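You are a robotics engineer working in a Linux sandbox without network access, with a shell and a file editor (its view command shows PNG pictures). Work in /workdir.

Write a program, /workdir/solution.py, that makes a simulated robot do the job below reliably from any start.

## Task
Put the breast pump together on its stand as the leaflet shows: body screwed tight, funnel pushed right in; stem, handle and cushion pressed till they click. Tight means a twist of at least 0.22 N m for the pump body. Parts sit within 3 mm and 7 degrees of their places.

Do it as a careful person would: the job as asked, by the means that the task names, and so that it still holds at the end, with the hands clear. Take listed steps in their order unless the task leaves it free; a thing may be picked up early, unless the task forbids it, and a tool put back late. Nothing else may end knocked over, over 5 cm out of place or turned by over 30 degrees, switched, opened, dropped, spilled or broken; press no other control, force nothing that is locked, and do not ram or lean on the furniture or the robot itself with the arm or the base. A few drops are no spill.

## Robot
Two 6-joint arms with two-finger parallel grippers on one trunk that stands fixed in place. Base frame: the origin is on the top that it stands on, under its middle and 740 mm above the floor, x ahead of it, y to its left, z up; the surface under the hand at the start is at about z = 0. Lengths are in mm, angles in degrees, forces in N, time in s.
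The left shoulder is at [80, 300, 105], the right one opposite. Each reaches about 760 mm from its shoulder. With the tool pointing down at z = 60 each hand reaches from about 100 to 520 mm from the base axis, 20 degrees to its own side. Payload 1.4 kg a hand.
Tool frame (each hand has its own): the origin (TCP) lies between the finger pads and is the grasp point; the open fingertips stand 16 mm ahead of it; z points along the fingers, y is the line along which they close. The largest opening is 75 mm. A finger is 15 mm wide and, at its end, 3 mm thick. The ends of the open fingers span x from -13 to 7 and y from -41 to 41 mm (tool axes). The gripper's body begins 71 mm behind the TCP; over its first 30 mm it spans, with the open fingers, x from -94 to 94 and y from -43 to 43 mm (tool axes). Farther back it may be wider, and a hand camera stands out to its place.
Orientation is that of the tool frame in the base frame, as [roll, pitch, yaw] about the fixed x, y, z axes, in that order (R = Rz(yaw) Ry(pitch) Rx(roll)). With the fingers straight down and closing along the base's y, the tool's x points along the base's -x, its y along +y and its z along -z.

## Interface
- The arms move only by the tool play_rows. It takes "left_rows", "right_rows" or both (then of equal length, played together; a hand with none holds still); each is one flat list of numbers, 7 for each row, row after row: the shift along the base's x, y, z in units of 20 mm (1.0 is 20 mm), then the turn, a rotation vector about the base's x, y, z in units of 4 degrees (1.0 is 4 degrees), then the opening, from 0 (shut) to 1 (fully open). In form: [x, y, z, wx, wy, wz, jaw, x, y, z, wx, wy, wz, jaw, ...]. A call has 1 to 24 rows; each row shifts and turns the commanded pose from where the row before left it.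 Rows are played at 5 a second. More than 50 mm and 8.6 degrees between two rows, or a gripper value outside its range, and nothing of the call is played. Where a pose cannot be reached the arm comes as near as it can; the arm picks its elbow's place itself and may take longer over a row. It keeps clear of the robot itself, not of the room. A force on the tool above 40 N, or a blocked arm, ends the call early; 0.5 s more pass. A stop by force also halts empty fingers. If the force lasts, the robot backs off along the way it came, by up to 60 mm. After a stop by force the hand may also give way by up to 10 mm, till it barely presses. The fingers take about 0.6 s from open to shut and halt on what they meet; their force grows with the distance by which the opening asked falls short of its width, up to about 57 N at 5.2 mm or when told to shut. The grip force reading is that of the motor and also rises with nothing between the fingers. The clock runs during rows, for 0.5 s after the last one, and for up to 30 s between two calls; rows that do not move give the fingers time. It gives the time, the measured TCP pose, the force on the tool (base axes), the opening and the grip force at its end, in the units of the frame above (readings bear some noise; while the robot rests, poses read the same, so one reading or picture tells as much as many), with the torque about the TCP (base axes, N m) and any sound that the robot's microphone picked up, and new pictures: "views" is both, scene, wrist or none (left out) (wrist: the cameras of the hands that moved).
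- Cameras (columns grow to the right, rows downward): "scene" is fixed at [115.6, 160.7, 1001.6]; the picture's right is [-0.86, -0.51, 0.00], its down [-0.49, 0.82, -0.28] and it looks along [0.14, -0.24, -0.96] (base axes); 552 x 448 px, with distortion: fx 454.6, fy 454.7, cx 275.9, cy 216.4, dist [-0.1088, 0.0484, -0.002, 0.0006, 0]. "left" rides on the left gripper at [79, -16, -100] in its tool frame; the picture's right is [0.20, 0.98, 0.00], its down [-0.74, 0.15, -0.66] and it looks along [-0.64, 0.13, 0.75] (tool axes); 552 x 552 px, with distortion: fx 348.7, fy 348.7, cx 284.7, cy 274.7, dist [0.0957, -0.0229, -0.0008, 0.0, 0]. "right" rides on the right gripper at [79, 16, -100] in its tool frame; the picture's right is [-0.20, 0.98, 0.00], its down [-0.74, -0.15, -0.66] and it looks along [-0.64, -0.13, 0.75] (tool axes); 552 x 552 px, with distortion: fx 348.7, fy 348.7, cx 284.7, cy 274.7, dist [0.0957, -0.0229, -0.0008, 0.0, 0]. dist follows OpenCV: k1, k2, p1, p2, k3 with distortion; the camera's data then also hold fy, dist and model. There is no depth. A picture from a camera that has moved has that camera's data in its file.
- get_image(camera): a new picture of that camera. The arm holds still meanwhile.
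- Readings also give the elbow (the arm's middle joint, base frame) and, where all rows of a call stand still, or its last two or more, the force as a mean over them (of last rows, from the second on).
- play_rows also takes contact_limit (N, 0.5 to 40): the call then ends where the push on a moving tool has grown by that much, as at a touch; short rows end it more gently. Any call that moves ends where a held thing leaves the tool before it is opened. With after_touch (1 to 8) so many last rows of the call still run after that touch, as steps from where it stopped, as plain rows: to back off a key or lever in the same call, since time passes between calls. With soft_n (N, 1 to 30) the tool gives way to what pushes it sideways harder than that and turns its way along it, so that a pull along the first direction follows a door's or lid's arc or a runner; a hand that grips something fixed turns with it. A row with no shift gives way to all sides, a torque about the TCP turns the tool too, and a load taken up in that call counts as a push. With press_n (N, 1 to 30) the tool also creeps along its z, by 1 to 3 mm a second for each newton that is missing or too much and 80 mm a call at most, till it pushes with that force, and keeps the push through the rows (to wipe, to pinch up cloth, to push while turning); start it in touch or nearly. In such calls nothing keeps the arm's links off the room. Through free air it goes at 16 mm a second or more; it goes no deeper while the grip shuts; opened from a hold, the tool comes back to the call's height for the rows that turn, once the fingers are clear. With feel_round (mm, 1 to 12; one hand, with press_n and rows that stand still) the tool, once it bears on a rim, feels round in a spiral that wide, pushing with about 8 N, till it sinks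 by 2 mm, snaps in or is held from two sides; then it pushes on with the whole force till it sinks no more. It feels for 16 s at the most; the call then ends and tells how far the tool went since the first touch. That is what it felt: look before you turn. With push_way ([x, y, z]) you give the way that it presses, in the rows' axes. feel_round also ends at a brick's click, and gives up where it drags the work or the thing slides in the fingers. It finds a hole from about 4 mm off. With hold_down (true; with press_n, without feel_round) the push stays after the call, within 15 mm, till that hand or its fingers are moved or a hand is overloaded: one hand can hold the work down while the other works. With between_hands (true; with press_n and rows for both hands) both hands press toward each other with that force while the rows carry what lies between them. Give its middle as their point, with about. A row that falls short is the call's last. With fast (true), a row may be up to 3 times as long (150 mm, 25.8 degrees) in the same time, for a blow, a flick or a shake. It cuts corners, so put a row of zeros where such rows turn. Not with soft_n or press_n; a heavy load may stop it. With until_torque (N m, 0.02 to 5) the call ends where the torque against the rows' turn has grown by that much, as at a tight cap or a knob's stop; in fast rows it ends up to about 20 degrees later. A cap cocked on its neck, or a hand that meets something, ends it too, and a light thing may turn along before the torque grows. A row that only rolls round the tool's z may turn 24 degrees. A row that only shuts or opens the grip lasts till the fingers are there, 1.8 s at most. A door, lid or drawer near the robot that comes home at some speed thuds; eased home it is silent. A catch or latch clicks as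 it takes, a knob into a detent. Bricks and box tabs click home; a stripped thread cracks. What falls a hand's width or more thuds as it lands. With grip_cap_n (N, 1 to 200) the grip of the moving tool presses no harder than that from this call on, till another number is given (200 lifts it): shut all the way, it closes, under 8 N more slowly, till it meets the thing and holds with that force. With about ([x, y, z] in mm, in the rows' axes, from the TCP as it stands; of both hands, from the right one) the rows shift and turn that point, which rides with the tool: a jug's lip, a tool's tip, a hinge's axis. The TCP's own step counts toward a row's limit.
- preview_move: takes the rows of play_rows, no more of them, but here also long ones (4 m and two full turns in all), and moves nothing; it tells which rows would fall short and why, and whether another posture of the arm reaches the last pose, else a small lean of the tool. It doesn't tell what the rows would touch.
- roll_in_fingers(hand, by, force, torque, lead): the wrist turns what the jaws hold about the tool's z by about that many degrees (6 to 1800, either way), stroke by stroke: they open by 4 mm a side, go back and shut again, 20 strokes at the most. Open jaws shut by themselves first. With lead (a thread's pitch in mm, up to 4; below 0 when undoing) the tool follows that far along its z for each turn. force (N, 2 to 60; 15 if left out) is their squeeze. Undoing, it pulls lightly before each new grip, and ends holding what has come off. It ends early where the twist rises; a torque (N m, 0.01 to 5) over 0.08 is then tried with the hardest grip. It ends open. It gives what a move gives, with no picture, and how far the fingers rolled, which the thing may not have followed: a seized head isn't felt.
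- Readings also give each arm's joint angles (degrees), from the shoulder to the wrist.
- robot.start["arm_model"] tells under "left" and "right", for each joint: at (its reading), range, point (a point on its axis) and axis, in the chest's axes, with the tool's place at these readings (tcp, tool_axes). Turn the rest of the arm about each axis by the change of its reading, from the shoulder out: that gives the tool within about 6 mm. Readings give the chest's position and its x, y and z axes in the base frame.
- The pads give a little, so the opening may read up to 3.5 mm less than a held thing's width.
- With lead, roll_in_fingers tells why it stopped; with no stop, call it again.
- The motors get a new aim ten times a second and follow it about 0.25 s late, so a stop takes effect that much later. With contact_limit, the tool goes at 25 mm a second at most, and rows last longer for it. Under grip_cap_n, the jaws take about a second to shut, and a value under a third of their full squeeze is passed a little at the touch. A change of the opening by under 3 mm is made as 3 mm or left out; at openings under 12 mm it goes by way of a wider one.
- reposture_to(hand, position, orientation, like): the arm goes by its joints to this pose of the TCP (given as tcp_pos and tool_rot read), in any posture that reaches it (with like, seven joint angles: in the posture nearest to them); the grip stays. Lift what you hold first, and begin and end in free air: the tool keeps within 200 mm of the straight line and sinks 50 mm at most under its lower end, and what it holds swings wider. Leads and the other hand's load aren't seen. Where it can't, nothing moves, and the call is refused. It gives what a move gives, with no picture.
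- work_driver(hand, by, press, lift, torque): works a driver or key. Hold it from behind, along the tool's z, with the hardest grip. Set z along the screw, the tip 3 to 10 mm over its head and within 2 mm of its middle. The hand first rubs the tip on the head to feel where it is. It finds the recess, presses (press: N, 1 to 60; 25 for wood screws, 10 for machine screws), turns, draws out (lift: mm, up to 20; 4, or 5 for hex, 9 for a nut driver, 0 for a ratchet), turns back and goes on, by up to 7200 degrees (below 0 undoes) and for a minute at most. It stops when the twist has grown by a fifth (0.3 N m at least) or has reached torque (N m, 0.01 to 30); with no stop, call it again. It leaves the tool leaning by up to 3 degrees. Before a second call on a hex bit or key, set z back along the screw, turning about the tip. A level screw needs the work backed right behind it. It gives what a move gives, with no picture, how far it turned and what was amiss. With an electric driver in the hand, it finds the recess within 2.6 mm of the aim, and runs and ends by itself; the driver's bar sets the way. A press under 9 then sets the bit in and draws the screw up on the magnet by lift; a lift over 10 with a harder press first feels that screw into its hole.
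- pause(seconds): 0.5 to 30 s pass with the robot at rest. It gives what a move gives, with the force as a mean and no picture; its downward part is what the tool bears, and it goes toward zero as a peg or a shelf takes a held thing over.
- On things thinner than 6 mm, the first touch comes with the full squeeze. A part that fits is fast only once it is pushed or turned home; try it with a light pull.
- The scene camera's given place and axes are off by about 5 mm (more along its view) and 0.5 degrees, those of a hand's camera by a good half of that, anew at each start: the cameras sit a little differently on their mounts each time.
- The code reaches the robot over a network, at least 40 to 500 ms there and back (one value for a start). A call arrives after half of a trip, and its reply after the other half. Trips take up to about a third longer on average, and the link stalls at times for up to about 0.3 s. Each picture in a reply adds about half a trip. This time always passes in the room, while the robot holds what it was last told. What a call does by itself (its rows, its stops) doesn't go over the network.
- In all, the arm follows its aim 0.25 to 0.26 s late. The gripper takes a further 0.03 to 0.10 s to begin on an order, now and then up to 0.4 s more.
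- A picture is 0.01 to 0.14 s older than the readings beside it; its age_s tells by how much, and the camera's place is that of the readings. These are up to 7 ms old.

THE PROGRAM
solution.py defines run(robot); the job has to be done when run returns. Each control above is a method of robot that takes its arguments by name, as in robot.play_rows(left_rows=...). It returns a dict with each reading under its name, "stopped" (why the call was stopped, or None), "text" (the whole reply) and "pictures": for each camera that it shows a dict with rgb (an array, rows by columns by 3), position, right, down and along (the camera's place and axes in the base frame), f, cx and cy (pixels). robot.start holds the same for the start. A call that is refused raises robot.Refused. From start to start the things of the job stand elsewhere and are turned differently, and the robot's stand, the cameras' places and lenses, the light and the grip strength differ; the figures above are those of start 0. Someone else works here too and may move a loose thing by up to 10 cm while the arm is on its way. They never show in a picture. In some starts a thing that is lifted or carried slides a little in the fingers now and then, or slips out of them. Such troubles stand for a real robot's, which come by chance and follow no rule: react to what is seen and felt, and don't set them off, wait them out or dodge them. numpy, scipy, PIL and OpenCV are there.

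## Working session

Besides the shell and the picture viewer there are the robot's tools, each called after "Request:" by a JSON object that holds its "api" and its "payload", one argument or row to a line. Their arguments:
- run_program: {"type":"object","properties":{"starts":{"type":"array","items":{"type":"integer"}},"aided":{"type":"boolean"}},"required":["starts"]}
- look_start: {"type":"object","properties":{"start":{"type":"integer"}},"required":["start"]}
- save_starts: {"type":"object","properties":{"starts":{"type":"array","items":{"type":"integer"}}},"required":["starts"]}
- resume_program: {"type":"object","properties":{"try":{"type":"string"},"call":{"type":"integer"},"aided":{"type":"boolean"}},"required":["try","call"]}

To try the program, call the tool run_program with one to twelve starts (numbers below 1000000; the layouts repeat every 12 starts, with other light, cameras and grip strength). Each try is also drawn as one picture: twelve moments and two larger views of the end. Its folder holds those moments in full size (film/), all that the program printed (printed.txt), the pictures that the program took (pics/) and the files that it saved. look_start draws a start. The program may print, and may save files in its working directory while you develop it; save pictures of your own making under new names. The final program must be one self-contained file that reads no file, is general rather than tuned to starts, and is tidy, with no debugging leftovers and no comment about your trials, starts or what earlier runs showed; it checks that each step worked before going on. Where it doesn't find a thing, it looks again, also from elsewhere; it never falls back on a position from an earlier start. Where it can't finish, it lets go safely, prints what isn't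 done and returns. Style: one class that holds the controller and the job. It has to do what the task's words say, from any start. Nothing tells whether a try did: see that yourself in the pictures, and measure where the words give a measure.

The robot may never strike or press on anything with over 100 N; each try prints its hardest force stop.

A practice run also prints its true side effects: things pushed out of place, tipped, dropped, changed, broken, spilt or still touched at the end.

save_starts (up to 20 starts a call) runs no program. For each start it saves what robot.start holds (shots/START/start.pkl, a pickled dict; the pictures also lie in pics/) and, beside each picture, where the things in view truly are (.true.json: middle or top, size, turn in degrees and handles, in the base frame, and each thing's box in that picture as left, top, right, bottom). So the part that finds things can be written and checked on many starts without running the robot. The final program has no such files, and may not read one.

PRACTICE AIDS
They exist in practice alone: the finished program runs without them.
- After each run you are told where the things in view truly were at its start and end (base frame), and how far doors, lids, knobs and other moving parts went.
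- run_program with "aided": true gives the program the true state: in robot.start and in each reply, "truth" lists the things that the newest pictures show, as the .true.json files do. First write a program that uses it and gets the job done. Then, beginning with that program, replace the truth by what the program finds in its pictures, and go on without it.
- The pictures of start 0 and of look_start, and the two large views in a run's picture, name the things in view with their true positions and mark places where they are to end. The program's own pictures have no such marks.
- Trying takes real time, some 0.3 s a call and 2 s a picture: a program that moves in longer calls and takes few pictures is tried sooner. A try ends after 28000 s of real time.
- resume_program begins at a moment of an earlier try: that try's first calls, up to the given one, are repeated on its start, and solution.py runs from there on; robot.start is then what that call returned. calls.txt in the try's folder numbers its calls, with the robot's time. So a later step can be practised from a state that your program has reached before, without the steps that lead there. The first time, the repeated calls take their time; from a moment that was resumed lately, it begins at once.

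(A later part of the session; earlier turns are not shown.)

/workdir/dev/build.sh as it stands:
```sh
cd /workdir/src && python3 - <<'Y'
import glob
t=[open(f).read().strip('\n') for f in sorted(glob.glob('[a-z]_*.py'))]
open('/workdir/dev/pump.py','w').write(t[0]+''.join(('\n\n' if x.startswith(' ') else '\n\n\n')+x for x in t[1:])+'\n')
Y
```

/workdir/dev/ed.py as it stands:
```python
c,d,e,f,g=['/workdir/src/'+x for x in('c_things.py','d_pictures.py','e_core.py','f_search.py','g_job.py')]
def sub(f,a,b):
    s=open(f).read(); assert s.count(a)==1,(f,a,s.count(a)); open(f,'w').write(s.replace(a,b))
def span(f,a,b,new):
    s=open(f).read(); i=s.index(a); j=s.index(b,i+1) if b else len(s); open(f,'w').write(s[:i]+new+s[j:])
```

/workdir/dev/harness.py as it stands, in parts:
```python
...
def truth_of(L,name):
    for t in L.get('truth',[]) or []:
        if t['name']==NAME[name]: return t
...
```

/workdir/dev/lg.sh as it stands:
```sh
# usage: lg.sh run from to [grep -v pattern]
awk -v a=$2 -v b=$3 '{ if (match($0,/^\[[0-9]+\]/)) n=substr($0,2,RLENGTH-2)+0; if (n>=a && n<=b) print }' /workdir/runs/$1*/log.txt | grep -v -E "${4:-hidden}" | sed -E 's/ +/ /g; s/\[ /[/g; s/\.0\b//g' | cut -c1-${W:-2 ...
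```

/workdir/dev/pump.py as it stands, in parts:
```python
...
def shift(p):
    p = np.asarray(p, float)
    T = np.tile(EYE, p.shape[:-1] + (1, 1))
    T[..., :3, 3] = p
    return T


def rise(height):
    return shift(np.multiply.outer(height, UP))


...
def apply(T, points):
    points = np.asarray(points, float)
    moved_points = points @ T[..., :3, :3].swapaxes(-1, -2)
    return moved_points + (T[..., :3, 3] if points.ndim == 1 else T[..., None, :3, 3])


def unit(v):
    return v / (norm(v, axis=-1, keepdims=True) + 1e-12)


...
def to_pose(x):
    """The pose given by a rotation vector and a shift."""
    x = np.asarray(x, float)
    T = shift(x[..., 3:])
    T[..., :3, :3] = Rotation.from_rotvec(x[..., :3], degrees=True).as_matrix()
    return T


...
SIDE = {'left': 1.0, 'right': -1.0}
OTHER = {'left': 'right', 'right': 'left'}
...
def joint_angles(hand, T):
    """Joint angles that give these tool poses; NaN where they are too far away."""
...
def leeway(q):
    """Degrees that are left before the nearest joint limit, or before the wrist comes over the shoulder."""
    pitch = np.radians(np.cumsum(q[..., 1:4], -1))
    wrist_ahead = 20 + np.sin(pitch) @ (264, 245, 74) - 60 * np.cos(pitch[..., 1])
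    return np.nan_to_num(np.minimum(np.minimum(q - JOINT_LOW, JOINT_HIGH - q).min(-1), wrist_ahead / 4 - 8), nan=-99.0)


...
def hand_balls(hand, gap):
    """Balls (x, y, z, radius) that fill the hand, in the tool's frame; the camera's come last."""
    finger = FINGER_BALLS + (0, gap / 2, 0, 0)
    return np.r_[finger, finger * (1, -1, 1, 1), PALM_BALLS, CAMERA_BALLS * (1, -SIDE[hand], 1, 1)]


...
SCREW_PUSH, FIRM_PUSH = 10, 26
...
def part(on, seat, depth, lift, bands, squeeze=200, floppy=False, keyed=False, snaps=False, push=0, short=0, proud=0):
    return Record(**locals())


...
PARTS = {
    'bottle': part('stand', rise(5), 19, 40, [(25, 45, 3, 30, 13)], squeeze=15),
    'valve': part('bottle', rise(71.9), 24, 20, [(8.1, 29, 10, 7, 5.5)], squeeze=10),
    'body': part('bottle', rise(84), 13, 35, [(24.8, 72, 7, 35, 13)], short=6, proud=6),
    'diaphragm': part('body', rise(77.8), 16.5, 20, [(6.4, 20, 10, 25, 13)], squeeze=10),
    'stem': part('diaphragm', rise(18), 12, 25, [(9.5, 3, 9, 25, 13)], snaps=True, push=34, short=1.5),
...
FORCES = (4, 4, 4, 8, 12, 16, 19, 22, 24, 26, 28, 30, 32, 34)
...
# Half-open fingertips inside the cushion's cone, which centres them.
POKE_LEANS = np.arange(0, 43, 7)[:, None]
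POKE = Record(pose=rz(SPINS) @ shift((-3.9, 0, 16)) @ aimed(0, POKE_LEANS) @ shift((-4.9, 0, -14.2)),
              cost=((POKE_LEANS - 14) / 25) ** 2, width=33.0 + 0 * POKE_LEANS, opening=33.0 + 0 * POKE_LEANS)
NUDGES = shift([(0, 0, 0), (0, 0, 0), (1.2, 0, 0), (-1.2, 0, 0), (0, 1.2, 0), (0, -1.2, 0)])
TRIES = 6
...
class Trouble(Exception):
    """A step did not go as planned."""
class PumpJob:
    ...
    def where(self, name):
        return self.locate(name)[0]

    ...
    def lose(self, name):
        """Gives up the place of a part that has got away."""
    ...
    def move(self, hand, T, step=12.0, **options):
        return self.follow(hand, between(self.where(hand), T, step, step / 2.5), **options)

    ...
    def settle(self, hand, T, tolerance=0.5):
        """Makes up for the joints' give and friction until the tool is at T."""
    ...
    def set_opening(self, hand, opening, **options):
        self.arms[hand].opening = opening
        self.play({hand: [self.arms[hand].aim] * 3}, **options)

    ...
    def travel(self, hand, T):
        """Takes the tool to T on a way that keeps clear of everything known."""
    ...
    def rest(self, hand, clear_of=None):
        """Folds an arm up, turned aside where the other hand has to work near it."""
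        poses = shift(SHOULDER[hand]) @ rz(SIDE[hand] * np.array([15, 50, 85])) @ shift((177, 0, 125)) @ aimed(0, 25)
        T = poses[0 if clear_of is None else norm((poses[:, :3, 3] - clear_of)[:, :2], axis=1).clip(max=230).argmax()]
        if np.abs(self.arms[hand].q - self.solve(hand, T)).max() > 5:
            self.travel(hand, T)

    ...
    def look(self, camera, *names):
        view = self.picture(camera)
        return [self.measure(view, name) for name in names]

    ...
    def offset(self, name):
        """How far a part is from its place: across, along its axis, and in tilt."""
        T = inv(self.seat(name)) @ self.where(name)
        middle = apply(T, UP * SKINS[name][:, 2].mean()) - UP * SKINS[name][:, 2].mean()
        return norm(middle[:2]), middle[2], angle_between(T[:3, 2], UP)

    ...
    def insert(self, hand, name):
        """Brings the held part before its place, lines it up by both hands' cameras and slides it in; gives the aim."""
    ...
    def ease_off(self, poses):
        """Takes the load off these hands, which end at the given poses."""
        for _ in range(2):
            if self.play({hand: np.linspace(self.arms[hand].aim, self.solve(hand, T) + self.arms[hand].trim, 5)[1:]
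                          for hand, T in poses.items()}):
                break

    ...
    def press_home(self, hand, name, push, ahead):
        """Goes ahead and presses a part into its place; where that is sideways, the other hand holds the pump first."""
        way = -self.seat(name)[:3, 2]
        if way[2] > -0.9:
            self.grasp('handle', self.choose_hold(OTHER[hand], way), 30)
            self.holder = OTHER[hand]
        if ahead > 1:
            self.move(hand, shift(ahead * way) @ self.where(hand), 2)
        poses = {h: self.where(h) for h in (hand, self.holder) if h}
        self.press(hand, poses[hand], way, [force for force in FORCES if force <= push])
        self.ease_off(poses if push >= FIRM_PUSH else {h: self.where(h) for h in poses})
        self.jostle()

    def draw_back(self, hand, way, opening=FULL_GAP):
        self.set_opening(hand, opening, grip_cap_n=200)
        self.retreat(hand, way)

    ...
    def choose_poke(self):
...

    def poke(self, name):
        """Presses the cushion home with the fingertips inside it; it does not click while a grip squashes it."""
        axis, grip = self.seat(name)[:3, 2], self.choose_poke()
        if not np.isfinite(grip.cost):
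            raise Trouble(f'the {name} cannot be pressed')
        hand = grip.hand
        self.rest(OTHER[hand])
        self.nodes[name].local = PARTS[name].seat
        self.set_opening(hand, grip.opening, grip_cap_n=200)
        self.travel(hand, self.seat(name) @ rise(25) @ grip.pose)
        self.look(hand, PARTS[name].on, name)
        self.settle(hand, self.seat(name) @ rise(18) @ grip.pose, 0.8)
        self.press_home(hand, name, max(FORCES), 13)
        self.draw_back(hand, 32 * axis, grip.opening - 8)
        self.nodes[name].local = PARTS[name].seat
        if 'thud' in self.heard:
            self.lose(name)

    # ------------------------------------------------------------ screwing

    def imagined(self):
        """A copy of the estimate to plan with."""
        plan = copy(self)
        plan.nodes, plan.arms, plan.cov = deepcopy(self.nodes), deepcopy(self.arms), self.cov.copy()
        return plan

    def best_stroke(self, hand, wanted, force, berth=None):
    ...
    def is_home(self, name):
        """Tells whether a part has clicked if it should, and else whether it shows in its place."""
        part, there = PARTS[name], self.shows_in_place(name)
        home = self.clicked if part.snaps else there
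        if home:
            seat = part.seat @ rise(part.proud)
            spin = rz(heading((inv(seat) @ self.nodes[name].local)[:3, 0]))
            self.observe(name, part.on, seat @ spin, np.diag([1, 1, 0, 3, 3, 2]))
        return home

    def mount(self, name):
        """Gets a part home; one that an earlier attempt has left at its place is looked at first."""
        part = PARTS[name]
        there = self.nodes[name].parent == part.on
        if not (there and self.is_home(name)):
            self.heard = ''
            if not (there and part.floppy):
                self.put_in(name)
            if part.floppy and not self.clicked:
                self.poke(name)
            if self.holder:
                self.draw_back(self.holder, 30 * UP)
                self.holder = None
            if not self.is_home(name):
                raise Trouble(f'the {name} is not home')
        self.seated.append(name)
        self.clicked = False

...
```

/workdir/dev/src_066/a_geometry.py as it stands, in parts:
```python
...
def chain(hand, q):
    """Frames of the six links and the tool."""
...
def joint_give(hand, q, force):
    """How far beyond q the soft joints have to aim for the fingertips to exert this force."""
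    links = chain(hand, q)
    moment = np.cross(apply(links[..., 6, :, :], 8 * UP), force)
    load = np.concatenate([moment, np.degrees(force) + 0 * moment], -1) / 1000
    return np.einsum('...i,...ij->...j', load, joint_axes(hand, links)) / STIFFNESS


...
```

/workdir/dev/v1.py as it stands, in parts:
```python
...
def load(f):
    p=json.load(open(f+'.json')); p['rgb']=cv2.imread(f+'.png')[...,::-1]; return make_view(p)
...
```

```bash
cd /workdir && W=150 sh dev/lg.sh 066_start22 692 750 "hidden|tray|scene stand" | cut -c1-150 | head -60; python3 - <<'E'
import sys,pickle; sys.path.insert(0,'/workdir/dev')
from harness import *
C=pickle.load(open('/workdir/runs/066_start22/calls.pkl','rb')); p=None
for n in range(660,752):
    t=truth_of(C[n][2],'stand'); b=truth_of(C[n][2],'body')
    k=(t and t['centre'], b and b['centre'])
    if k!=p and t: print(n,C[n][0][:4],*k,b and b['tilt'])
    p=k
E
```

```text
[692] find left cushion 0.63/0.00
[692] left cushion q0.11 s1.00 sur16 [-3.9 1. 0.1 4.5 -2.2 -11.7] d203 r-1.1 e[-19.9 -25.6 14.1] t47
[692] left cushion q0.10 s1.00 sur1 [-8.1 6. -0.3 -3.1 -1. -0.4] d203 r-1 e[-19.9 -25.6 14.1] t47
[692] TROUBLE the cushion is not where it was [('mount', 1978), ('put_in', 1935), ('pick', 1539), ('examine', 1336), ('miss', 1378)]
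[694] find scene cushion 0.74/0.00
[694] FOUND cushion scene 0.74 [208.2 249.8 7.4] true [221, 245, 19] z[-17, 54] t47 y92 err [-2.7 3.6 -1.3] t44.6 y-0
[696] find left cushion 0.64/0.00
[696] FOUND cushion left 0.64 [205.8 248.6 9.1] true [221, 245, 19] z[-17, 54] t47 y92 err [-4.3 2.5 -0.5] t49.2 y1
[696] GRASP cushion left cost 3.2 lean 28 
[698] left cushion q0.76 s1.00 sur10 [-0.2 -1.4 -1.2 -4.7 1.9 1.6] d177 r-5.5 e[-4.3 2.5 -0.5] t47
[702] left cushion q0.69 s1.00 sur3 [0. -0.2 2. -1.5 0.7 1.1] d148 r-2 e[-6. 3. 1.8] t47
[704] gap 51.1
[706] left cushion q0.68 s0.93 sur2 [-1.6 -0.2 5.3 2. -1.5 -1.5] d144 r2.6 e[-5.7 2.5 3. ] t47
[710] left body q0.19 s0.42 sur9 [-2. -1.6 0.3 -2.9 2.7 -2. ] d225 r-4.1 e[-34.6 -8.1 -2.8] t7
[710] left body q0.17 s0.33 sur1 [-0. 0.2 -3.2 0.1 -0.1 -0.1] d225 r0.1 e[-34.6 -8.1 -2.8] t7
[710] left body q0.27 s0.24 sur10 [1.3 2.5 4.4 24.4 -18.5 3.6] d225 r27.4 e[-34.6 -8.1 -2.8] t7
[710] left funnel q0.21 s0.66 sur3 [0.5 0.2 -0.5 -0.5 3.4 -3.2] d178 r3.1 e[-38.7 -7.8 -7.3] t54
[710] left funnel q0.20 s0.68 sur3 [0.8 0.7 -0.5 -0.6 3.8 -3.5] d178 r3.6 e[-38.7 -7.8 -7.3] t54
[710] left funnel q0.22 s0.70 sur8 [-4.8 -3.3 -0.8 2.3 17.9 -7.7] d178 r13.7 e[-38.7 -7.8 -7.3] t54
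[710] left cushion q0.55 s0.93 sur16 [2.2 2. 0.2 -0.6 0.5 0.1] d146 r0.1 e[-2.9 2.9 1.3] t60
[712] left body q0.12 s0.45 sur0 [0.1 -0.4 0.1 -0.1 0.7 -0.3] d247 r-0.5 e[-34.6 -8.1 -2.8] t7
[712] left body q0.13 s0.49 sur0 [0.3 -0.5 -1.6 -0.1 0.7 -0.3] d247 r-0.6 e[-34.6 -8.1 -2.8] t7
[712] left body q0.38 s0.29 sur13 [4.9 6.5 5.5 34.2 -25.5 -1.3] d247 r48.3 e[-34.6 -8.1 -2.8] t7
[712] left funnel q0.16 s0.86 sur1 [-0. -1.1 0.1 0.8 -0.8 1.9] d200 r-1.7 e[-38.7 -7.8 -7.3] t54
[712] left funnel q0.16 s0.86 sur1 [-0.2 -1.1 0.1 0.8 -1.3 2.2] d200 r-2.1 e[-38.7 -7.8 -7.3] t54
[712] left funnel q0.19 s0.77 sur6 [-14. 16.1 8.5 9.5 8.9 -0.4] d200 r24.9 e[-38.7 -7.8 -7.3] t54
[712] left cushion q0.61 s0.93 sur10 [1. 1.7 -0. -0.6 0.3 0.2] d146 r-0.2 e[-2.4 3.9 1.3] t60
[715] right body q0.17 s0.71 sur2 [0.8 0.3 -0.2 1.5 -2.4 0.8] d381 r-0.2 e[-34.6 -8.1 -2.8] t7
[715] right body q0.17 s0.68 sur2 [0.7 0.3 -1.5 1.6 -2.7 0.8] d381 r-0.1 e[-34.6 -8.1 -2.8] t7
[715] right body q0.65 s0.86 sur6 [5.6 3.7 3.9 18.8 -17.1 1. ] d381 r8.1 e[-34.6 -8.1 -2.8] t7
[715] right funnel q0.64 s0.84 sur2 [0.1 -1.9 0.1 -0.7 0.6 0.3] d337 r1.2 e[-2.6 -3.1 -4.8] t54
[715] right cushion q0.53 s0.91 sur11 [0.3 -0.6 -1. 1.6 -3.1 -3.3] d302 r-0.6 e[-1.9 4. 1.2] t59
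[722] left body q0.46 s0.25 sur11 [0.2 -0.7 -0.2 6.3 -0.2 2.4] d214 r2.7 e[-5.1 -2.4 -0.9] t7
[722] left body q0.45 s0.26 sur8 [0.1 -0.8 0.3 6. 0.1 2.7] d214 r2.1 e[-5.1 -2.4 -0.9] t7
[722] left body q0.47 s0.26 sur0 [0.4 -0.1 -1.9 7.7 -1.9 0.6] d214 r5.8 e[-5.1 -2.4 -0.9] t7
[722] left funnel q0.52 s0.71 sur5 [0.4 -0.2 0.1 -1.8 0.6 0.5] d170 r-1.5 e[-2.7 2. -1. ] t54
[722] left cushion q0.61 s0.93 sur4 [0.7 0.8 -0.5 -0.8 0.5 0.5] d148 r-0.8 e[-0.1 3.4 -1.2] t54
[723] right body q0.69 s0.63 sur1 [0.3 -0.4 0.2 0.2 -0.2 0.3] d393 r-0.4 e[-3. 2.4 0.2] t7
[723] right funnel q0.53 s0.59 sur0 [-0. 0.5 -0. -0.1 -0. 0. ] d343 r-0.2 e[-2.3 2.8 -0.6] t54
[723] right cushion q0.53 s0.82 sur1 [0.5 0.2 -0.7 0.4 -0.1 0.2] d310 r-0.5 e[-0.2 3.3 -1.1] t54
[729] left body q0.60 s0.39 sur1 [-0. 0.2 0.1 1.5 -1.1 -0.3] d207 r1.9 e[-3. 2.3 0.3] t7
[729] left funnel q0.57 s0.63 sur3 [0.5 0.6 0.1 -1.5 -0.4 0.5] d164 r-1.4 e[-1.3 3.6 -0.4] t54
[729] left cushion q0.61 s0.89 sur3 [0.5 0.6 -0.5 -0.7 0.5 0.4] d148 r-0.7 e[-0.2 3.9 -1.3] t55
[730] right body q0.69 s0.63 sur0 [0.2 -0.2 -0.1 -0. 0. 0.2] d394 r-0.2 e[-2.5 3.1 0.4] t7
[730] right funnel q0.53 s0.55 sur1 [0.3 0.4 0. -0. -0.2 0.1] d344 r-0.3 e[-1.8 3.7 -0.4] t54
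[730] right cushion q0.50 s0.82 sur0 [-0.1 -0.1 0.2 0. -0.2 -0.2] d322 r0 e[-0.3 3.8 -1.2] t55
[730] in cushion 6 [1. 7.7 0.2] F [1.3 -2.8 1.5] gap 44.6
[742] right funnel q0.23 s0.41 sur13 [1.4 -0.6 0. -0.9 -1.7 -0.4] d172 r-0.7 e[11.2 8.7 4.6] t57
[742] right funnel q0.30 s0.41 sur4 [3.4 -4.8 0. -0.3 -0.4 -0.1] d172 r0 e[11.2 8.7 4.6] t57
[742] right funnel q0.32 s0.42 sur1 [0.4 0.2 1.6 -10.3 -0.7 -8.1] d172 r9.4 e[11.2 8.7 4.6] t57
[742] right cushion q0.27 s0.91 sur9 [-1.7 -1.2 0.1 3.8 -5.1 -6.5] d155 r1.3 e[17.1 18.7 8.8] t46
[742] right cushion q0.27 s0.91 sur5 [-1.7 -1.2 0.7 3.8 -5.2 -6.5] d155 r1.2 e[17.1 18.7 8.8] t46
[742] right cushion q0.29 s0.89 sur3 [6.5 1.3 -0.7 -2.3 -12.8 -5.3] d155 r-2.9 e[17.1 18.7 8.8] t46
[746] GRASP handle left cost 6.2 lean 28 
[748] left handle q0.21 s0.83 sur14 [0. 0.6 1. 2.4 3.1 0.2] d173 r-0.2 e[14. 5.8 -0.3] t0
[748] left handle q0.14 s0.71 sur1 [0.4 0.6 3. -0.3 -0.5 -0. ] d173 r-0.2 e[14. 5.8 -0.3] t0
[748] left handle q0.44 s0.87 sur3 [0.1 1.7 -1.1 -12.3 13.5 -3.1] d173 r-11.6 e[14. 5.8 -0.3] t0
[749] left body q0.12 s0.42 sur5 [-0.4 -0.6 0.2 -0.5 1.7 -0.8] d184 r-0.8 e[10.5 6.1 2.4] t0
[749] left body q0.11 s0.40 sur1 [0.1 -0.6 0.9 0.4 1.2 0.2] d184 r-0.6 e[10.5 6.1 2.4] t0
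[749] left body q0.29 s0.53 sur3 [-0.6 1.5 0.5 -11.4 9.8 -0.1] d184 r-9.3 e[10.5 6.1 2.4] t0
660 play [398.0, 182.0, 12.0] [391.0, 172.0, 136.0] 1
661 play [413.0, 188.0, 12.0] [404.0, 179.0, 136.0] 2
662 play [414.0, 189.0, 12.0] [404.0, 179.0, 136.0] 3
663 play [415.0, 189.0, 12.0] [405.0, 179.0, 136.0] 3
664 play [416.0, 189.0, 12.0] [412.0, 180.0, 136.0] 0
665 play [416.0, 190.0, 12.0] [424.0, 187.0, 139.0] 7
697 play [416.0, 190.0, 12.0] [425.0, 183.0, 138.0] 7
732 play [416.0, 190.0, 12.0] [425.0, 185.0, 138.0] 7
734 play [416.0, 190.0, 12.0] [425.0, 186.0, 138.0] 7
737 play [416.0, 190.0, 12.0] [415.0, 183.0, 137.0] 2
738 play [416.0, 190.0, 12.0] [412.0, 180.0, 136.0] 0
744 play [416.0, 190.0, 12.0] [411.0, 180.0, 136.0] 0
745 play [416.0, 190.0, 12.0] [412.0, 180.0, 136.0] 0
```

```bash
cd /workdir && W=150 sh dev/lg.sh 066_start22 640 666 "hidden|tray|scene stand" | cut -c1-140 | tail -22; python3 - <<'E'
import sys,pickle; sys.path.insert(0,'/workdir/dev')
from harness import *
C=pickle.load(open('/workdir/runs/066_start22/calls.pkl','rb')); p=None
for n in range(657,667):
    c,a,L=C[n]
    if c=='play_rows': print(n,[k[0] for k in a if 'rows' in k],L['left_tcp_pos'],L['left_finger_gap'],L['right_tcp_pos'],L['right_finger_gap'],L['left_ft_force'],L['right_ft_force'],truth_of(L,'handle')['centre'])
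E
```

```text
[640] left handle q0.52 s0.59 sur5 [-0.4 1.2 0.3 8.4 2.3 -0. ] d134 r-6.7 e[-3.5 -5.9 -0.6] t0
[643] left handle q0.68 s0.77 sur17 [-1. 0.5 2.2 2.9 1.5 1.1] d127 r-3.5 e[-0.6 0.5 -1.2] t0
[645] gap 49
[647] F4 [1.9 1.7 0.6] off [-1.5 -1.4 -2.2] gap 33.2 | H [1.5 0. 2. ] [-1.1 -0.8 0. ]
[648] F4 [2. 2.1 0.1] off [-1.5 -1.4 -2.2] gap 33.2 | H [1.9 0.1 2.2] [-1.1 -0.8 0. ]
[649] F4 [1.7 1.2 0.7] off [-1.5 -1.4 -2.3] gap 33.2 | H [1.4 -0.5 1. ] [-1.1 -0.8 0. ]
[650] F8 [-0.6 -1.7 0.3] off [-1.5 -1.4 -3.7] gap 33.2 | H [-1.9 0.4 0. ] [-1.7 -2.8 -0.3]
[651] F12 [-1.2 -1.9 3.2] off [-1. -1.1 -5.5] gap 32.9 | H [1.2 1.7 3.7] [-2.4 -4. -0.4]
[652] F16 [-2.8 -4.7 2. ] off [-0.7 0.5 -6.4] gap 33.2 | H [3.6 4. 5.1] [-4. -4.8 -0.2]
[653] F19 [-1.6 -5. 4.4] off [0.7 1.3 -7.2] gap 33.2 | H [-0.8 1.5 2.4] [-4. -5.7 -0.4]
[654] F22 [-2.6 -5.4 4.8] off [2.4 3.4 -7.8] gap 32.9 | H [0.1 2.2 4.1] [-4.6 -6.4 -0.7]
[655] F24 [-3.8 -10.1 7.5] off [2.6 4.8 -8.7] gap 32.5 | H [3.6 6.7 5.6] [-5.2 -6.9 -0.6]
[656] F26 [-8.8 -12.8 8.6] off [4.7 6. -8.9] gap 31.9 | H [3.5 8.7 6.1] [-5.1 -7.1 -0.8]
[657] F28 [-7.2 -13. 10.6] off [5.3 7. -9.1] gap 31.6 | H [3.5 8.5 9.7] [-5.5 -6.5 -1.1]
[658] F30 [-7.7 -14.2 10.5] off [6.4 7.7 -9.4] gap 32.2 | H [6.6 10.4 10.5] [-5.6 -7. -0.9]
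[659] F32 [-3.4 -4.4 4.9] off [7.9 8.7 -5.1] gap 32.2 | H [6. 3.9 6.9] [-2.4 -4.6 -0.2]
[660] F34 [-3.8 -6.6 2.6] off [7.9 9.1 -4.5] gap 32.2 | H [1. 4.5 2.4] [-2.5 -4.7 -0.3]
[663] ! play_rows None ['heard: thud']
[663] TROUBLE the cushion has got away [('mount', 1980), ('poke', 1779), ('lose', 956)]
657 ['r', 'l'] [389.3, 184.3, 192.2] 49.0 [345.0, 99.5, 184.1] 31.6 [3.5, 8.5, 9.7] [-7.2, -13.0, 10.6] [407.0, 199.0, 146.0]
658 ['r', 'l'] [389.2, 183.7, 192.5] 49.0 [346.1, 100.2, 183.8] 32.2 [6.6, 10.4, 10.5] [-7.7, -14.2, 10.5] [407.0, 199.0, 146.0]
659 ['r', 'l'] [392.4, 186.1, 193.4] 49.0 [347.5, 101.2, 188.1] 32.2 [6.0, 3.9, 6.9] [-3.4, -4.4, 4.9] [407.0, 200.0, 146.0]
660 ['r', 'l'] [392.4, 186.0, 193.2] 49.0 [347.5, 101.6, 188.7] 32.2 [1.0, 4.5, 2.4] [-3.8, -6.6, 2.6] [408.0, 200.0, 146.0]
661 ['r', 'l'] [405.2, 196.0, 194.5] 49.0 [343.9, 94.2, 213.7] 32.9 [0.3, -1.2, 0.5] [-0.5, 1.2, -2.3] [419.0, 206.0, 147.0]
662 ['r'] [405.6, 196.2, 194.5] 49.0 [344.1, 94.4, 214.8] 25.7 [0.4, -0.3, 0.4] [0.2, -0.4, -0.2] [420.0, 207.0, 147.0]
663 ['r'] [405.9, 196.1, 194.6] 49.0 [333.1, 73.0, 253.4] 25.7 [0.0, 0.4, 1.2] [0.9, 1.1, 0.2] [420.0, 207.0, 147.0]
664 ['l'] [419.7, 199.0, 197.2] 75.0 [333.1, 72.9, 253.4] 25.7 [-1.5, -1.1, -1.9] [0.4, 1.5, -0.2] [427.0, 209.0, 145.0]
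665 ['l'] [438.8, 237.6, 219.0] 75.0 [333.1, 72.9, 253.4] 25.7 [-0.4, -1.2, -1.1] [0.8, 1.8, -0.7] [441.0, 215.0, 145.0]
666 ['l'] [258.5, 354.9, 236.3] 75.0 [333.1, 72.9, 253.4] 25.7 [2.0, -0.3, 2.2] [0.1, 1.3, -0.3] [441.0, 215.0, 145.0]
```

```bash
cd /workdir && python3 - <<'E'
import sys,pickle; sys.path.insert(0,'/workdir/dev')
from harness import *
C=pickle.load(open('/workdir/runs/066_start22/calls.pkl','rb')); cum={'left':np.zeros(3),'right':np.zeros(3)}; P0=C[645][2]
for n in range(646,666):
    c,a,L=C[n]
    if c!='play_rows': continue
    out=[]
    for h in cum:
        if h+'_rows' in a: r=np.array(a[h+'_rows']).reshape(-1,7); cum[h]+=20*r[:,:3].sum(0)
        out+=[h[0],cum[h].round(0),(np.array(L[h+'_tcp_pos'])-P0[h+'_tcp_pos']).round(0)]
    print(n,len(r),L['time'],*out,[k for k in L if not k.startswith(('left_','right_','chest','time','text','pictures','truth','stopped'))])
print(C[659][2]['text'][-700:])
E
```

```text
646 8 1208.0 l [0. 0. 0.] [0. 0. 0.] r [ 5. 10. -6.] [ 4.  8. -6.] ["right joints allow a turn about the tool's z of"]
647 3 1209.5 l [-5. -3. -0.] [-1. -1.  0.] r [ 3.  8. -8.] [ 3.  7. -8.] ["left joints allow a turn about the tool's z of", "right joints allow a turn about the tool's z of"]
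648 3 1211.0 l [-5. -3. -0.] [-1. -1.  0.] r [ 3.  8. -8.] [ 3.  7. -8.] ["left joints allow a turn about the tool's z of", "right joints allow a turn about the tool's z of"]
649 3 1212.4 l [-5. -3. -0.] [-1. -1.  0.] r [ 3.  8. -8.] [ 3.  7. -8.] ["left joints allow a turn about the tool's z of", "right joints allow a turn about the tool's z of"]
650 3 1213.9 l [-9. -5. -1.] [-2. -3. -0.] r [  2.   8. -11.] [  3.   7. -10.] ["left joints allow a turn about the tool's z of", "right joints allow a turn about the tool's z of"]
651 3 1215.4 l [-13.  -8.  -2.] [-2. -4. -0.] r [  2.   8. -14.] [  3.   7. -12.] ["left joints allow a turn about the tool's z of", "right joints allow a turn about the tool's z of"]
652 3 1217.0 l [-17. -10.  -2.] [-4. -5. -0.] r [  3.   9. -18.] [  3.   8. -12.] ["left joints allow a turn about the tool's z of", "right joints allow a turn about the tool's z of"]
653 3 1218.5 l [-21. -11.  -3.] [-4. -6. -0.] r [  3.  10. -22.] [  5.   9. -13.] ["left joints allow a turn about the tool's z of", "right joints allow a turn about the tool's z of"]
654 3 1220.1 l [-24. -13.  -3.] [-4. -6. -1.] r [  3.  11. -25.] [  6.  11. -14.] ["left joints allow a turn about the tool's z of", "right joints allow a turn about the tool's z of"]
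655 3 1221.5 l [-26. -14.  -3.] [-5. -7. -1.] r [  4.  12. -28.] [  7.  13. -15.] ["left joints allow a turn about the tool's z of", "right joints allow a turn about the tool's z of"]
656 3 1223.0 l [-28. -15.  -3.] [-5. -7. -1.] r [  5.  13. -30.] [  9.  14. -15.] ["left joints allow a turn about the tool's z of", "right joints allow a turn about the tool's z of"]
657 3 1224.6 l [-30. -16.  -3.] [-6. -7. -1.] r [  6.  14. -33.] [ 10.  15. -15.] ["left joints allow a turn about the tool's z of", "right joints allow a turn about the tool's z of"]
658 3 1226.0 l [-32. -17.  -4.] [-6. -7. -1.] r [  6.  15. -35.] [ 11.  16. -15.] ["left joints allow a turn about the tool's z of", "right joints allow a turn about the tool's z of"]
659 3 1228.0 l [-34. -18.  -4.] [-2. -5.  0.] r [  6.  16. -37.] [ 12.  17. -11.] ["left joints allow a turn about the tool's z of", "right joints allow a turn about the tool's z of"]
660 3 1229.5 l [-36. -19.  -4.] [-2. -5. -0.] r [  5.  15. -38.] [ 12.  17. -10.] ["left joints allow a turn about the tool's z of", "right joints allow a turn about the tool's z of"]
661 5 1231.5 l [-1. -1.  0.] [10.  5.  1.] r [ 3.  9. -5.] [ 8. 10. 15.] ["left joints allow a turn about the tool's z of", "right joints allow a turn about the tool's z of"]
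662 4 1233.4 l [-1. -1.  0.] [11.  5.  1.] r [ 3.  9. -5.] [ 9. 10. 16.] ["right joints allow a turn about the tool's z of"]
663 5 1235.3 l [-1. -1.  0.] [11.  5.  1.] r [ -7. -12.  34.] [ -2. -12.  54.] ["right joints allow a turn about the tool's z of", 'heard']
664 4 1237.2 l [-1. -1.  0.] [25.  8.  4.] r [ -7. -12.  34.] [ -2. -12.  54.] ["left joints allow a turn about the tool's z of"]
665 8 1239.7 l [18. 36. 23.] [44. 47. 26.] r [ -7. -12.  34.] [ -2. -12.  54.] ["left joints allow a turn about the tool's z of"]
_gap: 49.0
left_finger_force: 54.0
left_joint angles: [-0.2, 5.6, 0.0, 92.6, 69.0, 33.5, -77.3]
left_elbow: [105.9, 300.1, 368.0]
right_tcp_pos: [347.5, 101.2, 188.1]
right_tool_rot: [176.4, 73.7, -127.5]
right_ft_force: [-3.4, -4.4, 4.9]
right_mean force: [-2.67, -4.57, 5.19]
right_wrist_torque: [0.03, 0.06, 0.05]
right_finger_gap: 32.2
right_finger_force: 0.1
right_joint angles: [53.4, 2.9, 0.0, 117.2, -13.8, 87.4, 0.3]
right_elbow: [80.1, -273.0, 369.1]
left joints allow a turn about the tool's z of: [40.0, -210.0]
right joints allow a turn about the tool's z of: [120.0, -120.0]
chest position: [0.0, 0.1, 104.9]
chest axes: [[1.0, 0.0, 0.0001], [0.0, 1.0, 0.0001], [-0.0001, -0.0001, 1.0]]
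```

```bash
cd /workdir && cat > dev/lag.py <<'E'
# lag.py: how far the commanded pose lay from the measured one, and where the robot silently took up the measured one
import pickle,numpy as np,glob
from scipy.spatial.transform import Rotation as R
rows=[]
for run in sorted(glob.glob('/workdir/runs/0[456]*/calls.pkl')):
    try: C=pickle.load(open(run,'rb'))
    except Exception: continue
    if 'left_tcp_pos' not in C[0][2] or C[0][2]['time']>0: continue
    P={h:np.array(C[0][2][h+'_tcp_pos']) for h in('left','right')}; Q={h:R.from_euler('xyz',C[0][2][h+'_tool_rot'],degrees=True) for h in P}; prev=C[0][2]; t=0; last={h:(0,0) for h in P}
    for n,(c,a,L) in enumerate(C[1:],1):
        if c!='play_rows': t=None; continue
        for h in P:
            if h+'_rows' not in a: continue
            r=np.array(a[h+'_rows']).reshape(-1,7); P[h]=P[h]+20*r[:,:3].sum(0)
            for w in r[:,3:6]: Q[h]=R.from_rotvec(4*w,degrees=True)*Q[h]
            M=R.from_euler('xyz',L[h+'_tool_rot'],degrees=True); lag=np.linalg.norm(P[h]-L[h+'_tcp_pos']); ang=np.degrees((Q[h]*M.inv()).magnitude())
            F,F0=np.linalg.norm(L[h+'_ft_force']),np.linalg.norm(prev[h+'_ft_force'])
            if len(r)==3 and lag>15: rows.append((lag,ang,run.split('/')[-2],n,h,F0,F,L['time']-t if t else 0,L['stopped'],L.get('heard','')))
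            if L['stopped'] or (F<6 and len(r)>8 and lag>6): P[h],Q[h]=np.array(L[h+'_tcp_pos']),M
        prev=L; t=L['time']
rows.sort(key=lambda r:-r[0]); print(len(rows))
for r in rows[:45]: print('%.1f %.1f %s %d %s F %.0f->%.0f dt %.1f %s %s'%(*r[:8],str(r[8])[:30],r[9]))
E
python3 dev/lag.py
```

```text
653
46.4 11.8 045_start67 390 right F 22->23 dt 1.2 None 
43.7 10.8 045_start67 389 right F 21->22 dt 1.1 None 
42.0 10.1 066_start16 470 right F 18->19 dt 1.5 None snap
40.3 10.0 058_start88 520 right F 18->20 dt 1.3 None snap
40.2 9.9 045_start67 388 right F 18->21 dt 1.2 None 
40.1 10.1 045_start64 362 right F 18->22 dt 1.2 None snap
38.5 10.3 066_start22 619 left F 19->20 dt 1.5 None 
38.4 10.7 066_start22 576 left F 20->25 dt 1.5 None 
38.2 10.6 058_start83 465 left F 19->20 dt 1.1 None snap
38.0 9.6 045_start67 460 right F 18->21 dt 1.2 None snap
37.5 11.6 066_start22 660 left F 10->5 dt 1.5 None 
37.4 8.9 061_start100 374 right F 15->19 dt 1.6 None snap
37.2 9.0 066_start16 469 right F 16->18 dt 1.4 None 
36.7 10.0 066_start22 575 left F 22->20 dt 1.5 None 
36.6 10.7 045_start58 381 left F 19->21 dt 1.2 None snap
36.4 9.5 045_start57 320 left F 17->19 dt 1.2 None snap
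36.3 8.8 045_start64 361 right F 13->18 dt 1.3 None 
36.0 8.9 058_start91 377 right F 15->18 dt 1.3 None snap
36.0 9.7 066_start22 618 left F 20->19 dt 1.5 None 
35.8 8.4 052_start69 336 left F 10->15 dt 1.5 None snap
35.6 8.6 058_start88 519 right F 15->18 dt 1.3 None 
35.6 9.7 058_start83 464 left F 17->19 dt 1.2 None 
35.2 11.0 066_start22 659 left F 16->10 dt 2.0 None 
35.1 8.4 045_start67 387 right F 16->18 dt 1.2 None 
35.0 8.5 052_start76 354 right F 14->16 dt 1.3 None snap
34.2 8.3 058_start81 369 left F 12->17 dt 1.4 None snap
34.1 8.4 045_start67 459 right F 15->18 dt 1.2 None 
34.0 7.5 066_start16 618 right F 30->30 dt 1.5 None 
33.9 9.4 066_start22 574 left F 19->22 dt 1.5 None 
33.2 9.6 061_start95 376 left F 16->19 dt 1.3 None snap
33.1 9.2 066_start22 617 left F 15->20 dt 1.5 None 
32.9 9.4 045_start58 380 left F 17->19 dt 1.1 None 
32.7 4.7 045_start58 573 right F 33->35 dt 1.2 None 
32.6 10.1 061_start94 390 left F 19->18 dt 1.2 None snap
32.4 8.0 061_start105 328 left F 11->15 dt 1.4 None snap
32.1 9.4 052_start71 394 left F 18->18 dt 1.2 None snap
32.0 9.5 045_start59 378 left F 18->20 dt 1.3 None snap
31.8 7.0 066_start16 617 right F 28->30 dt 1.4 None 
31.7 8.4 045_start57 319 left F 13->17 dt 1.2 None 
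31.7 7.9 052_start75 360 right F 19->19 dt 1.2 None snap
31.4 8.6 066_start22 573 left F 17->19 dt 1.5 None 
31.4 7.4 061_start100 373 right F 11->15 dt 1.5 None 
31.0 8.5 066_start22 616 left F 17->15 dt 1.5 None 
31.0 8.3 058_start83 463 left F 16->17 dt 1.2 None 
30.8 7.5 066_start16 468 right F 12->16 dt 1.5 None 
```

```bash
cd /workdir && python3 - <<'E'
import sys,pickle; sys.path.insert(0,'/workdir/dev')
from harness import *
C=pickle.load(open('/workdir/runs/066_start22/calls.pkl','rb'))
print(C[659][2]['text'][:330]); print([k for k in C[659][2]])
# room between the commanded arms
for n0,n1 in ((561,576),(604,619),(645,659)):
    P0=next(C[j][2] for j in range(n0,0,-1) if C[j][0]=='play_rows'); T={}
    for h in SIDE: T[h]=to_pose(np.r_[Rotation.from_euler('xyz',P0[h+'_tool_rot'],degrees=True).as_rotvec(degrees=True),P0[h+'_tcp_pos']])
    for n in range(n0+1,n1+1):
        c,a,L=C[n]
        if c!='play_rows': continue
        for h in SIDE:
            for r in np.array(a.get(h+'_rows',[])).reshape(-1,7):
                T[h][:3,3]+=20*r[:3]; T[h][:3,:3]=Rotation.from_rotvec(4*r[3:6],degrees=True).as_matrix()@T[h][:3,:3]
        if n>n1-3:
            B={h:np.r_[hand_balls(h,L[h+'_finger_gap'])] for h in SIDE}
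            d=cdist(apply(T['left'],B['left'][:,:3]),apply(T['right'],B['right'][:,:3]))-B['left'][:,3,None]-B['right'][:,3]
            print(n,'room %.1f'%d.min(),[ (joint_angles(h,T[h])).round() for h in SIDE],[leeway(joint_angles(h,T[h])).round(1) for h in SIDE])
E
grep -n "JOINT_LOW\b.*=\|JOINT_HIGH.*=" src/*.py | head -3
```

```text
time: 1228.0
left_tcp_pos: [392.4, 186.1, 193.4]
left_tool_rot: [176.0, 57.3, 93.8]
left_ft_force: [6.0, 3.9, 6.9]
left_mean force: [3.66, 5.39, 5.0]
left_wrist_torque: [0.15, 0.23, -0.04]
left_finger_gap: 49.0
left_finger_force: 54.0
left_joint angles: [-0.2, 5.6, 0.0, 92.6, 69.0, 33.5, -77.3]
left_elbow: [105.9, 300.1, 368.0]

['stopped', 'text', 'time', 'left_tcp_pos', 'left_tool_rot', 'left_ft_force', 'left_mean force', 'left_wrist_torque', 'left_finger_gap', 'left_finger_force', 'left_joint angles', 'left_elbow', 'right_tcp_pos', 'right_tool_rot', 'right_ft_force', 'right_mean force', 'right_wrist_torque', 'right_finger_gap', 'right_finger_force', 'right_joint angles', 'right_elbow', "left joints allow a turn about the tool's z of", "right joints allow a turn about the tool's z of", 'chest position', 'chest axes', 'truth', 'pictures']
574 room 28.8 [array([  4.,   8.,  88.,  79.,  37., -75.]), array([ 54.,   7., 113.,  -8.,  88.,  -1.])] [np.float64(8.7), np.float64(46.1)]
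575 room 28.3 [array([  4.,   8.,  88.,  80.,  37., -74.]), array([ 54.,   7., 113.,  -8.,  88.,  -1.])] [np.float64(8.4), np.float64(46.0)]
576 room 27.9 [array([  4.,   8.,  89.,  80.,  36., -74.]), array([ 54.,   7., 113.,  -8.,  88.,  -1.])] [np.float64(8.0), np.float64(46.0)]
617 room 30.3 [array([  4.,   9.,  88.,  80.,  37., -76.]), array([ 54.,   6., 113.,  -6.,  88.,  -1.])] [np.float64(7.7), np.float64(45.8)]
618 room 29.2 [array([  4.,   9.,  88.,  81.,  37., -76.]), array([ 54.,   7., 113.,  -6.,  88.,  -1.])] [np.float64(7.4), np.float64(45.7)]
619 room 27.9 [array([  4.,   9.,  88.,  81.,  36., -76.]), array([ 54.,   7., 113.,  -7.,  88.,  -1.])] [np.float64(7.1), np.float64(45.7)]
657 room 39.6 [array([  1.,   6.,  93.,  76.,  31., -76.]), array([ 54.,   4., 117., -10.,  86.,   0.])] [np.float64(12.4), np.float64(46.4)]
658 room 38.5 [array([  1.,   6.,  93.,  76.,  31., -76.]), array([ 54.,   4., 117., -10.,  86.,   0.])] [np.float64(12.1), np.float64(46.4)]
659 room 37.4 [array([  1.,   6.,  94.,  76.,  30., -75.]), array([ 54.,   5., 117., -10.,  86.,   0.])] [np.float64(11.8), np.float64(46.3)]
src/a_geometry.py:129:JOINT_LOW = np.array([-100.0, -60.0, 25.0, -88.0, 2.0, -118.0])
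src/a_geometry.py:130:JOINT_HIGH = np.array([100.0, 118.0, 175.0, 88.0, 178.0, 118.0])
src/a_geometry.py:187:    return np.nan_to_num(np.minimum(np.minimum(q - JOINT_LOW, JOINT_HIGH - q).min(-1), wrist_ahead / 4 - 8), nan=-99.0)
```

```bash
cd /workdir && grep -n -A8 "^def joint_give" src/a_geometry.py; cat > dev/lag2.py <<'E'
import pickle,sys,glob; sys.path.insert(0,'/workdir/dev')
from harness import *
R=Rotation; rows=[]
for run in sorted(glob.glob('/workdir/runs/0[56]*/calls.pkl')):
    try: C=pickle.load(open(run,'rb'))
    except Exception: continue
    if 'left_tcp_pos' not in C[0][2] or C[0][2]['time']>0: continue
    P={h:np.array(C[0][2][h+'_tcp_pos']) for h in SIDE}
    for n,(c,a,L) in enumerate(C[1:],1):
        if c!='play_rows': continue
        for h in P:
            if h+'_rows' not in a: continue
            r=np.array(a[h+'_rows']).reshape(-1,7); P[h]=P[h]+20*r[:,:3].sum(0); p=np.array(L[h+'_tcp_pos']); lag=P[h]-p; F=np.array(L[h+'_ft_force'])
            if len(r)==3 and norm(lag)>12:
                q=joint_angles(h,to_pose(np.r_[R.from_euler('xyz',L[h+'_tool_rot'],degrees=True).as_rotvec(degrees=True),p]))
                imp=(chain(h,q+joint_give(h,q,-F))-chain(h,q))[-1,:3,3]
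                rows.append((norm(lag-imp),norm(lag),norm(imp),norm(F),run.split('/')[-2],n,h))
            if L['stopped'] or (norm(F)<6 and len(r)>8 and norm(lag)>6): P[h]=p
rows.sort(key=lambda r:-r[0]); print(len(rows),np.percentile([r[0] for r in rows],[50,90,99]))
for r in rows[:14]: print('diff %.1f lag %.1f implied %.1f F %.1f %s %d %s'%r)
E
python3 dev/lag2.py
```

```text
155:def joint_give(hand, q, force):
156-    """How far beyond q the soft joints have to aim for the fingertips to exert this force."""
157-    links = chain(hand, q)
158-    moment = np.cross(apply(links[..., 6, :, :], 8 * UP), force)
159-    load = np.concatenate([moment, np.degrees(force) + 0 * moment], -1) / 1000
160-    return np.einsum('...i,...ij->...j', load, joint_axes(hand, links)) / STIFFNESS
161-
162-
163-def joint_angles(hand, T):
780 [ 6.6 12.5 19.3]
diff 37.8 lag 12.8 implied 25.1 F 8.7 058_start80 69 left
diff 32.1 lag 37.5 implied 5.8 F 5.2 066_start22 660 left
diff 28.7 lag 27.5 implied 2.6 F 8.0 066_start22 660 right
diff 23.3 lag 15.0 implied 8.8 F 3.4 052_start71 128 left
diff 19.9 lag 40.3 implied 27.6 F 19.5 058_start88 520 right
diff 19.7 lag 16.6 implied 18.2 F 8.1 061_start103 124 right
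diff 19.6 lag 21.0 implied 3.9 F 4.7 066_start22 654 left
diff 19.4 lag 35.2 implied 19.0 F 9.9 066_start22 659 left
diff 19.3 lag 18.3 implied 1.9 F 2.9 066_start22 653 left
diff 19.3 lag 23.9 implied 7.8 F 11.5 052_start77 324 right
diff 17.9 lag 15.3 implied 16.7 F 8.9 058_start89 190 left
diff 17.3 lag 17.9 implied 3.6 F 6.5 058_start83 591 left
diff 17.2 lag 24.9 implied 12.4 F 8.8 066_start13 573 left
diff 16.8 lag 12.6 implied 15.7 F 7.2 061_start97 217 left
```

```bash
cd /workdir && python3 - <<'E'
import sys; sys.path.insert(0,'dev')
from ed import *
span(g,"    def poke(self, name):","    # ------------------------------------------------------------ screwing",'''    def pat(self, name, grip):
        """Sets the cushion square with shut fingers on its lower rim, which stands out when it has slid down."""
        hand, seat = grip.hand, self.seat(name)
        rim = seat @ shift(-CUSHION_RIM * unit(seat[2, :3] * (1, 1, 0)))
        self.set_opening(hand, 0)
        self.settle(hand, rim @ rise(29) @ grip.pose, 0.8)
        for height in (9, 29):
            self.move(hand, rim @ rise(height) @ grip.pose, 2)
        self.set_opening(hand, grip.opening)

    def poke(self, name, askew):
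        """Presses the cushion home with the fingertips inside it; it does not click while a grip squashes it."""
        axis, grip = self.seat(name)[:3, 2], self.choose_poke()
        if not np.isfinite(grip.cost):
            raise Trouble(f'the {name} cannot be pressed')
        hand = grip.hand
        self.rest(OTHER[hand])
        self.nodes[name].local = PARTS[name].seat
        self.set_opening(hand, grip.opening, grip_cap_n=200)
        self.travel(hand, self.seat(name) @ rise(25) @ grip.pose)
        self.look(hand, PARTS[name].on, name)
        if askew or self.offset(name)[2] > 3:
            self.pat(name, grip)
        self.settle(hand, self.seat(name) @ rise(18) @ grip.pose, 0.8)
        self.press_home(hand, name, max(FORCES), 13)
        self.draw_back(hand, 32 * axis, grip.opening - 8)
        self.nodes[name].local = PARTS[name].seat

''')
sub(g,"                self.poke(name)\n","                self.poke(name, askew=there)\n")
sub(g,"""        home = self.clicked if part.snaps else there
""","""        if 'thud' in self.heard and not self.clicked:
            self.lose(name)
        home = self.clicked if part.snaps else there
""")
sub(g,"        self.ease_off(poses if push >= FIRM_PUSH else {h: self.where(h) for h in poses})\n","        self.ease_off(poses)\n")
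sub(c,"POKE_LEANS = np.arange(0, 43, 7)[:, None]\n","POKE_LEANS = np.arange(0, 43, 7)[:, None]\n")
sub(c,"NUDGES = shift(","CUSHION_RIM = 28\nNUDGES = shift(")
E
sh dev/build.sh; awk 'length>120' dev/pump.py
# tilt that the look before the poke gave in good releases
for d in runs/058_* runs/061_*; do awk '/in cushion/{f=1} f&&/ cushion q/&&!g{l=$0} f&&/GRASP handle/&&!g{print l; g=1}' $d/log.txt; done | sed -E 's/ +/ /g; s/\[ /[/' | awk '{gsub(/\[|\]/,""); printf "%s %.1f %s | ", $4, sqrt($7*$7+$8*$8), $NF} END{print ""}'
```

```text
q0.60 1.3 t58 | q0.60 3.0 t58 | q0.63 1.3 t58 | q0.55 1.8 t57 | q0.56 1.2 t57 | q0.63 0.4 t58 | q0.61 1.3 t57 | q0.52 1.8 t58 | q0.47 0.9 t57 | q0.63 2.0 t57 | q0.46 2.3 t58 | q0.55 1.6 t58 | q0.57 1.1 t57 | q0.60 1.5 t58 | q0.57 5.3 t51 | q0.61 2.3 t57 | q0.59 3.1 t58 | q0.53 1.9 t57 | q0.57 0.9 t57 | q0.58 1.2 t57 | q0.58 1.3 t57 | q0.58 1.2 t57 | q0.61 0.6 t58 | q0.55 3.3 t57 | 
```

```bash
cd /workdir && grep -E "CHECKPOINT|TROUBLE|DROP|FOUND|LAY|heard|EXC" runs/066_start12/log.txt | sed -E "s/\('([a-z_]+)', [0-9]+\)/\1/g; s/ +/ /g" | cut -c1-170 | sed -n '7,40p'; echo; grep -E "CHECKPOINT|TROUBLE|DROP|FOUND|LAY|heard|EXC" runs/066_start17/log.txt | sed -E "s/\('([a-z_]+)', [0-9]+\)/\1/g; s/ +/ /g" | cut -c1-170 | awk '/DROP/{f=1} f' | head -30
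```

```text
[15] DROP bottle [410.3 34.1 157.4]
[16] ! play_rows None ['heard: thud']
[18] CHECKPOINT dropped bottle cpu 8
[19] TROUBLE the bottle has got away [mount, put_in, insert, check_held, lose]
[21] FOUND bottle scene 0.53 [ 71.2 197.8 25. ] true [355.0, -1.0, 25.0] z[-9.0, 59.0] t90 y-57 err [-282.9 246.8 2.1] t87.5 y85
[21] LAY bottle true [355.0, -1.0, 25.0] z[-9.0, 59.0] t90 y-57 err [-282.9 246.8 2.1] t87.5 y85
[21] TROUBLE there is no way to grip the bottle [mount, put_in, pick, lay_over, take_up, grasp]
[22] LAY bottle true [355.0, -1.0, 25.0] z[-9.0, 59.0] t90 y-57 err [-282.9 246.8 2.1] t87.5 y85
[22] TROUBLE there is no way to grip the bottle [mount, put_in, pick, lay_over, take_up, grasp]
[23] LAY bottle true [355.0, -1.0, 25.0] z[-9.0, 59.0] t90 y-57 err [-282.9 246.8 2.1] t87.5 y85
[23] TROUBLE there is no way to grip the bottle [mount, put_in, pick, lay_over, take_up, grasp]
[24] LAY bottle true [355.0, -1.0, 25.0] z[-9.0, 59.0] t90 y-57 err [-282.9 246.8 2.1] t87.5 y85
[24] TROUBLE there is no way to grip the bottle [mount, put_in, pick, lay_over, take_up, grasp]
[25] LAY bottle true [355.0, -1.0, 25.0] z[-9.0, 59.0] t90 y-57 err [-282.9 246.8 2.1] t87.5 y85
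[25] TROUBLE there is no way to grip the bottle [mount, put_in, pick, lay_over, take_up, grasp]

[17] DROP bottle [392.7 52.7 163.8]
[18] ! play_rows None ['heard: thud']
[20] CHECKPOINT dropped bottle cpu 8
[21] TROUBLE the bottle has got away [mount, put_in, insert, check_held, lose]
[23] FOUND bottle scene 0.57 [393.8 50.6 -0. ] true [396.0, 53.0, 48.0] z[0.0, 96.0] t0 y-89 err [-2.2 -2.4 -0. ] t0.1 y0
[25] FOUND bottle right 0.75 [397.8 49.6 0.1] true [396.0, 53.0, 48.0] z[0.0, 96.0] t0 y-89 err [ 1.8 -3.2 0.1] t0.3 y1
[55] CHECKPOINT mount bottle cpu 18
[59] FOUND valve right 0.75 [289.8 148.5 4.3] true [291.0, 150.0, 23.0] z[4.0, 41.0] t0 y12 err [-1.1 -1.5 -0.2] t0.2 y-0
[90] CHECKPOINT mount valve cpu 22
[103] DROP body [388.3 143.1 163.1]
[104] ! play_rows None ['heard: thud']
[106] CHECKPOINT dropped body cpu 24
[107] TROUBLE the body has got away [mount, put_in, insert, check_held, lose]
[109] FOUND body scene 0.50 [ 332.3 -377.5 4. ] true [388.0, 201.0, 35.0] z[-22.0, 92.0] t63 y-89 err [ -57.6 -589.1 16. ] t0.0 y80
[111] TROUBLE the body is not where it was [mount, put_in, pick, examine, miss]
[114] FOUND blue tray scene 0.55 [ 351.9 -354.5 0.1] true [357.0, -352.0, 53.0] z[0.0, 106.0] t0 y-84 err [-5.1 -2.5 0.1] t0.1 y-84
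[137] FOUND body scene 0.45 [382.3 145.7 26.1] true [388.0, 201.0, 35.0] z[-22.0, 92.0] t63 y-89 err [ 10.5 -10. -5.3] t82.4 y175
[139] TROUBLE the body is not where it was [mount, put_in, pick, examine, miss]
[142] FOUND grey tray scene 0.67 [344.5 236.8 0.1] true [350.0, 240.0, 16.0] z[0.0, 31.0] t0 y-90 err [-5.3 -3.1 -0.4] t0.9 y-90
[181] FOUND body scene 0.54 [ 168.8 -152.5 22.2] true [388.0, 201.0, 35.0] z[-22.0, 92.0] t63 y-89 err [-265.6 -340.7 -15.7] t90.5 y-93
[185] TROUBLE the body is not where it was [mount, put_in, pick, examine, miss]
[230] FOUND body left 0.45 [ 233.3 -698.2 23.1] true [388.0, 201.0, 35.0] z[-22.0, 92.0] t63 y-89 err [-197.9 -920.7 -11.6] t86.9 y103
[233] TROUBLE the body is not where it was [mount, put_in, pick, examine, miss]
[268] FOUND body scene 0.44 [ 67.6 -197.8 22.1] true [388.0, 201.0, 35.0] z[-22.0, 92.0] t63 y-89 err [-307.5 -444.8 -6.1] t78.9 y-180
[269] LAY body true [388.0, 201.0, 35.0] z[-22.0, 92.0] t63 y-89 err [-307.5 -444.8 -6.1] t78.9 y-180
[271] TROUBLE there is no way to grip the body [mount, put_in, pick, lay_over, take_up, grasp]
```

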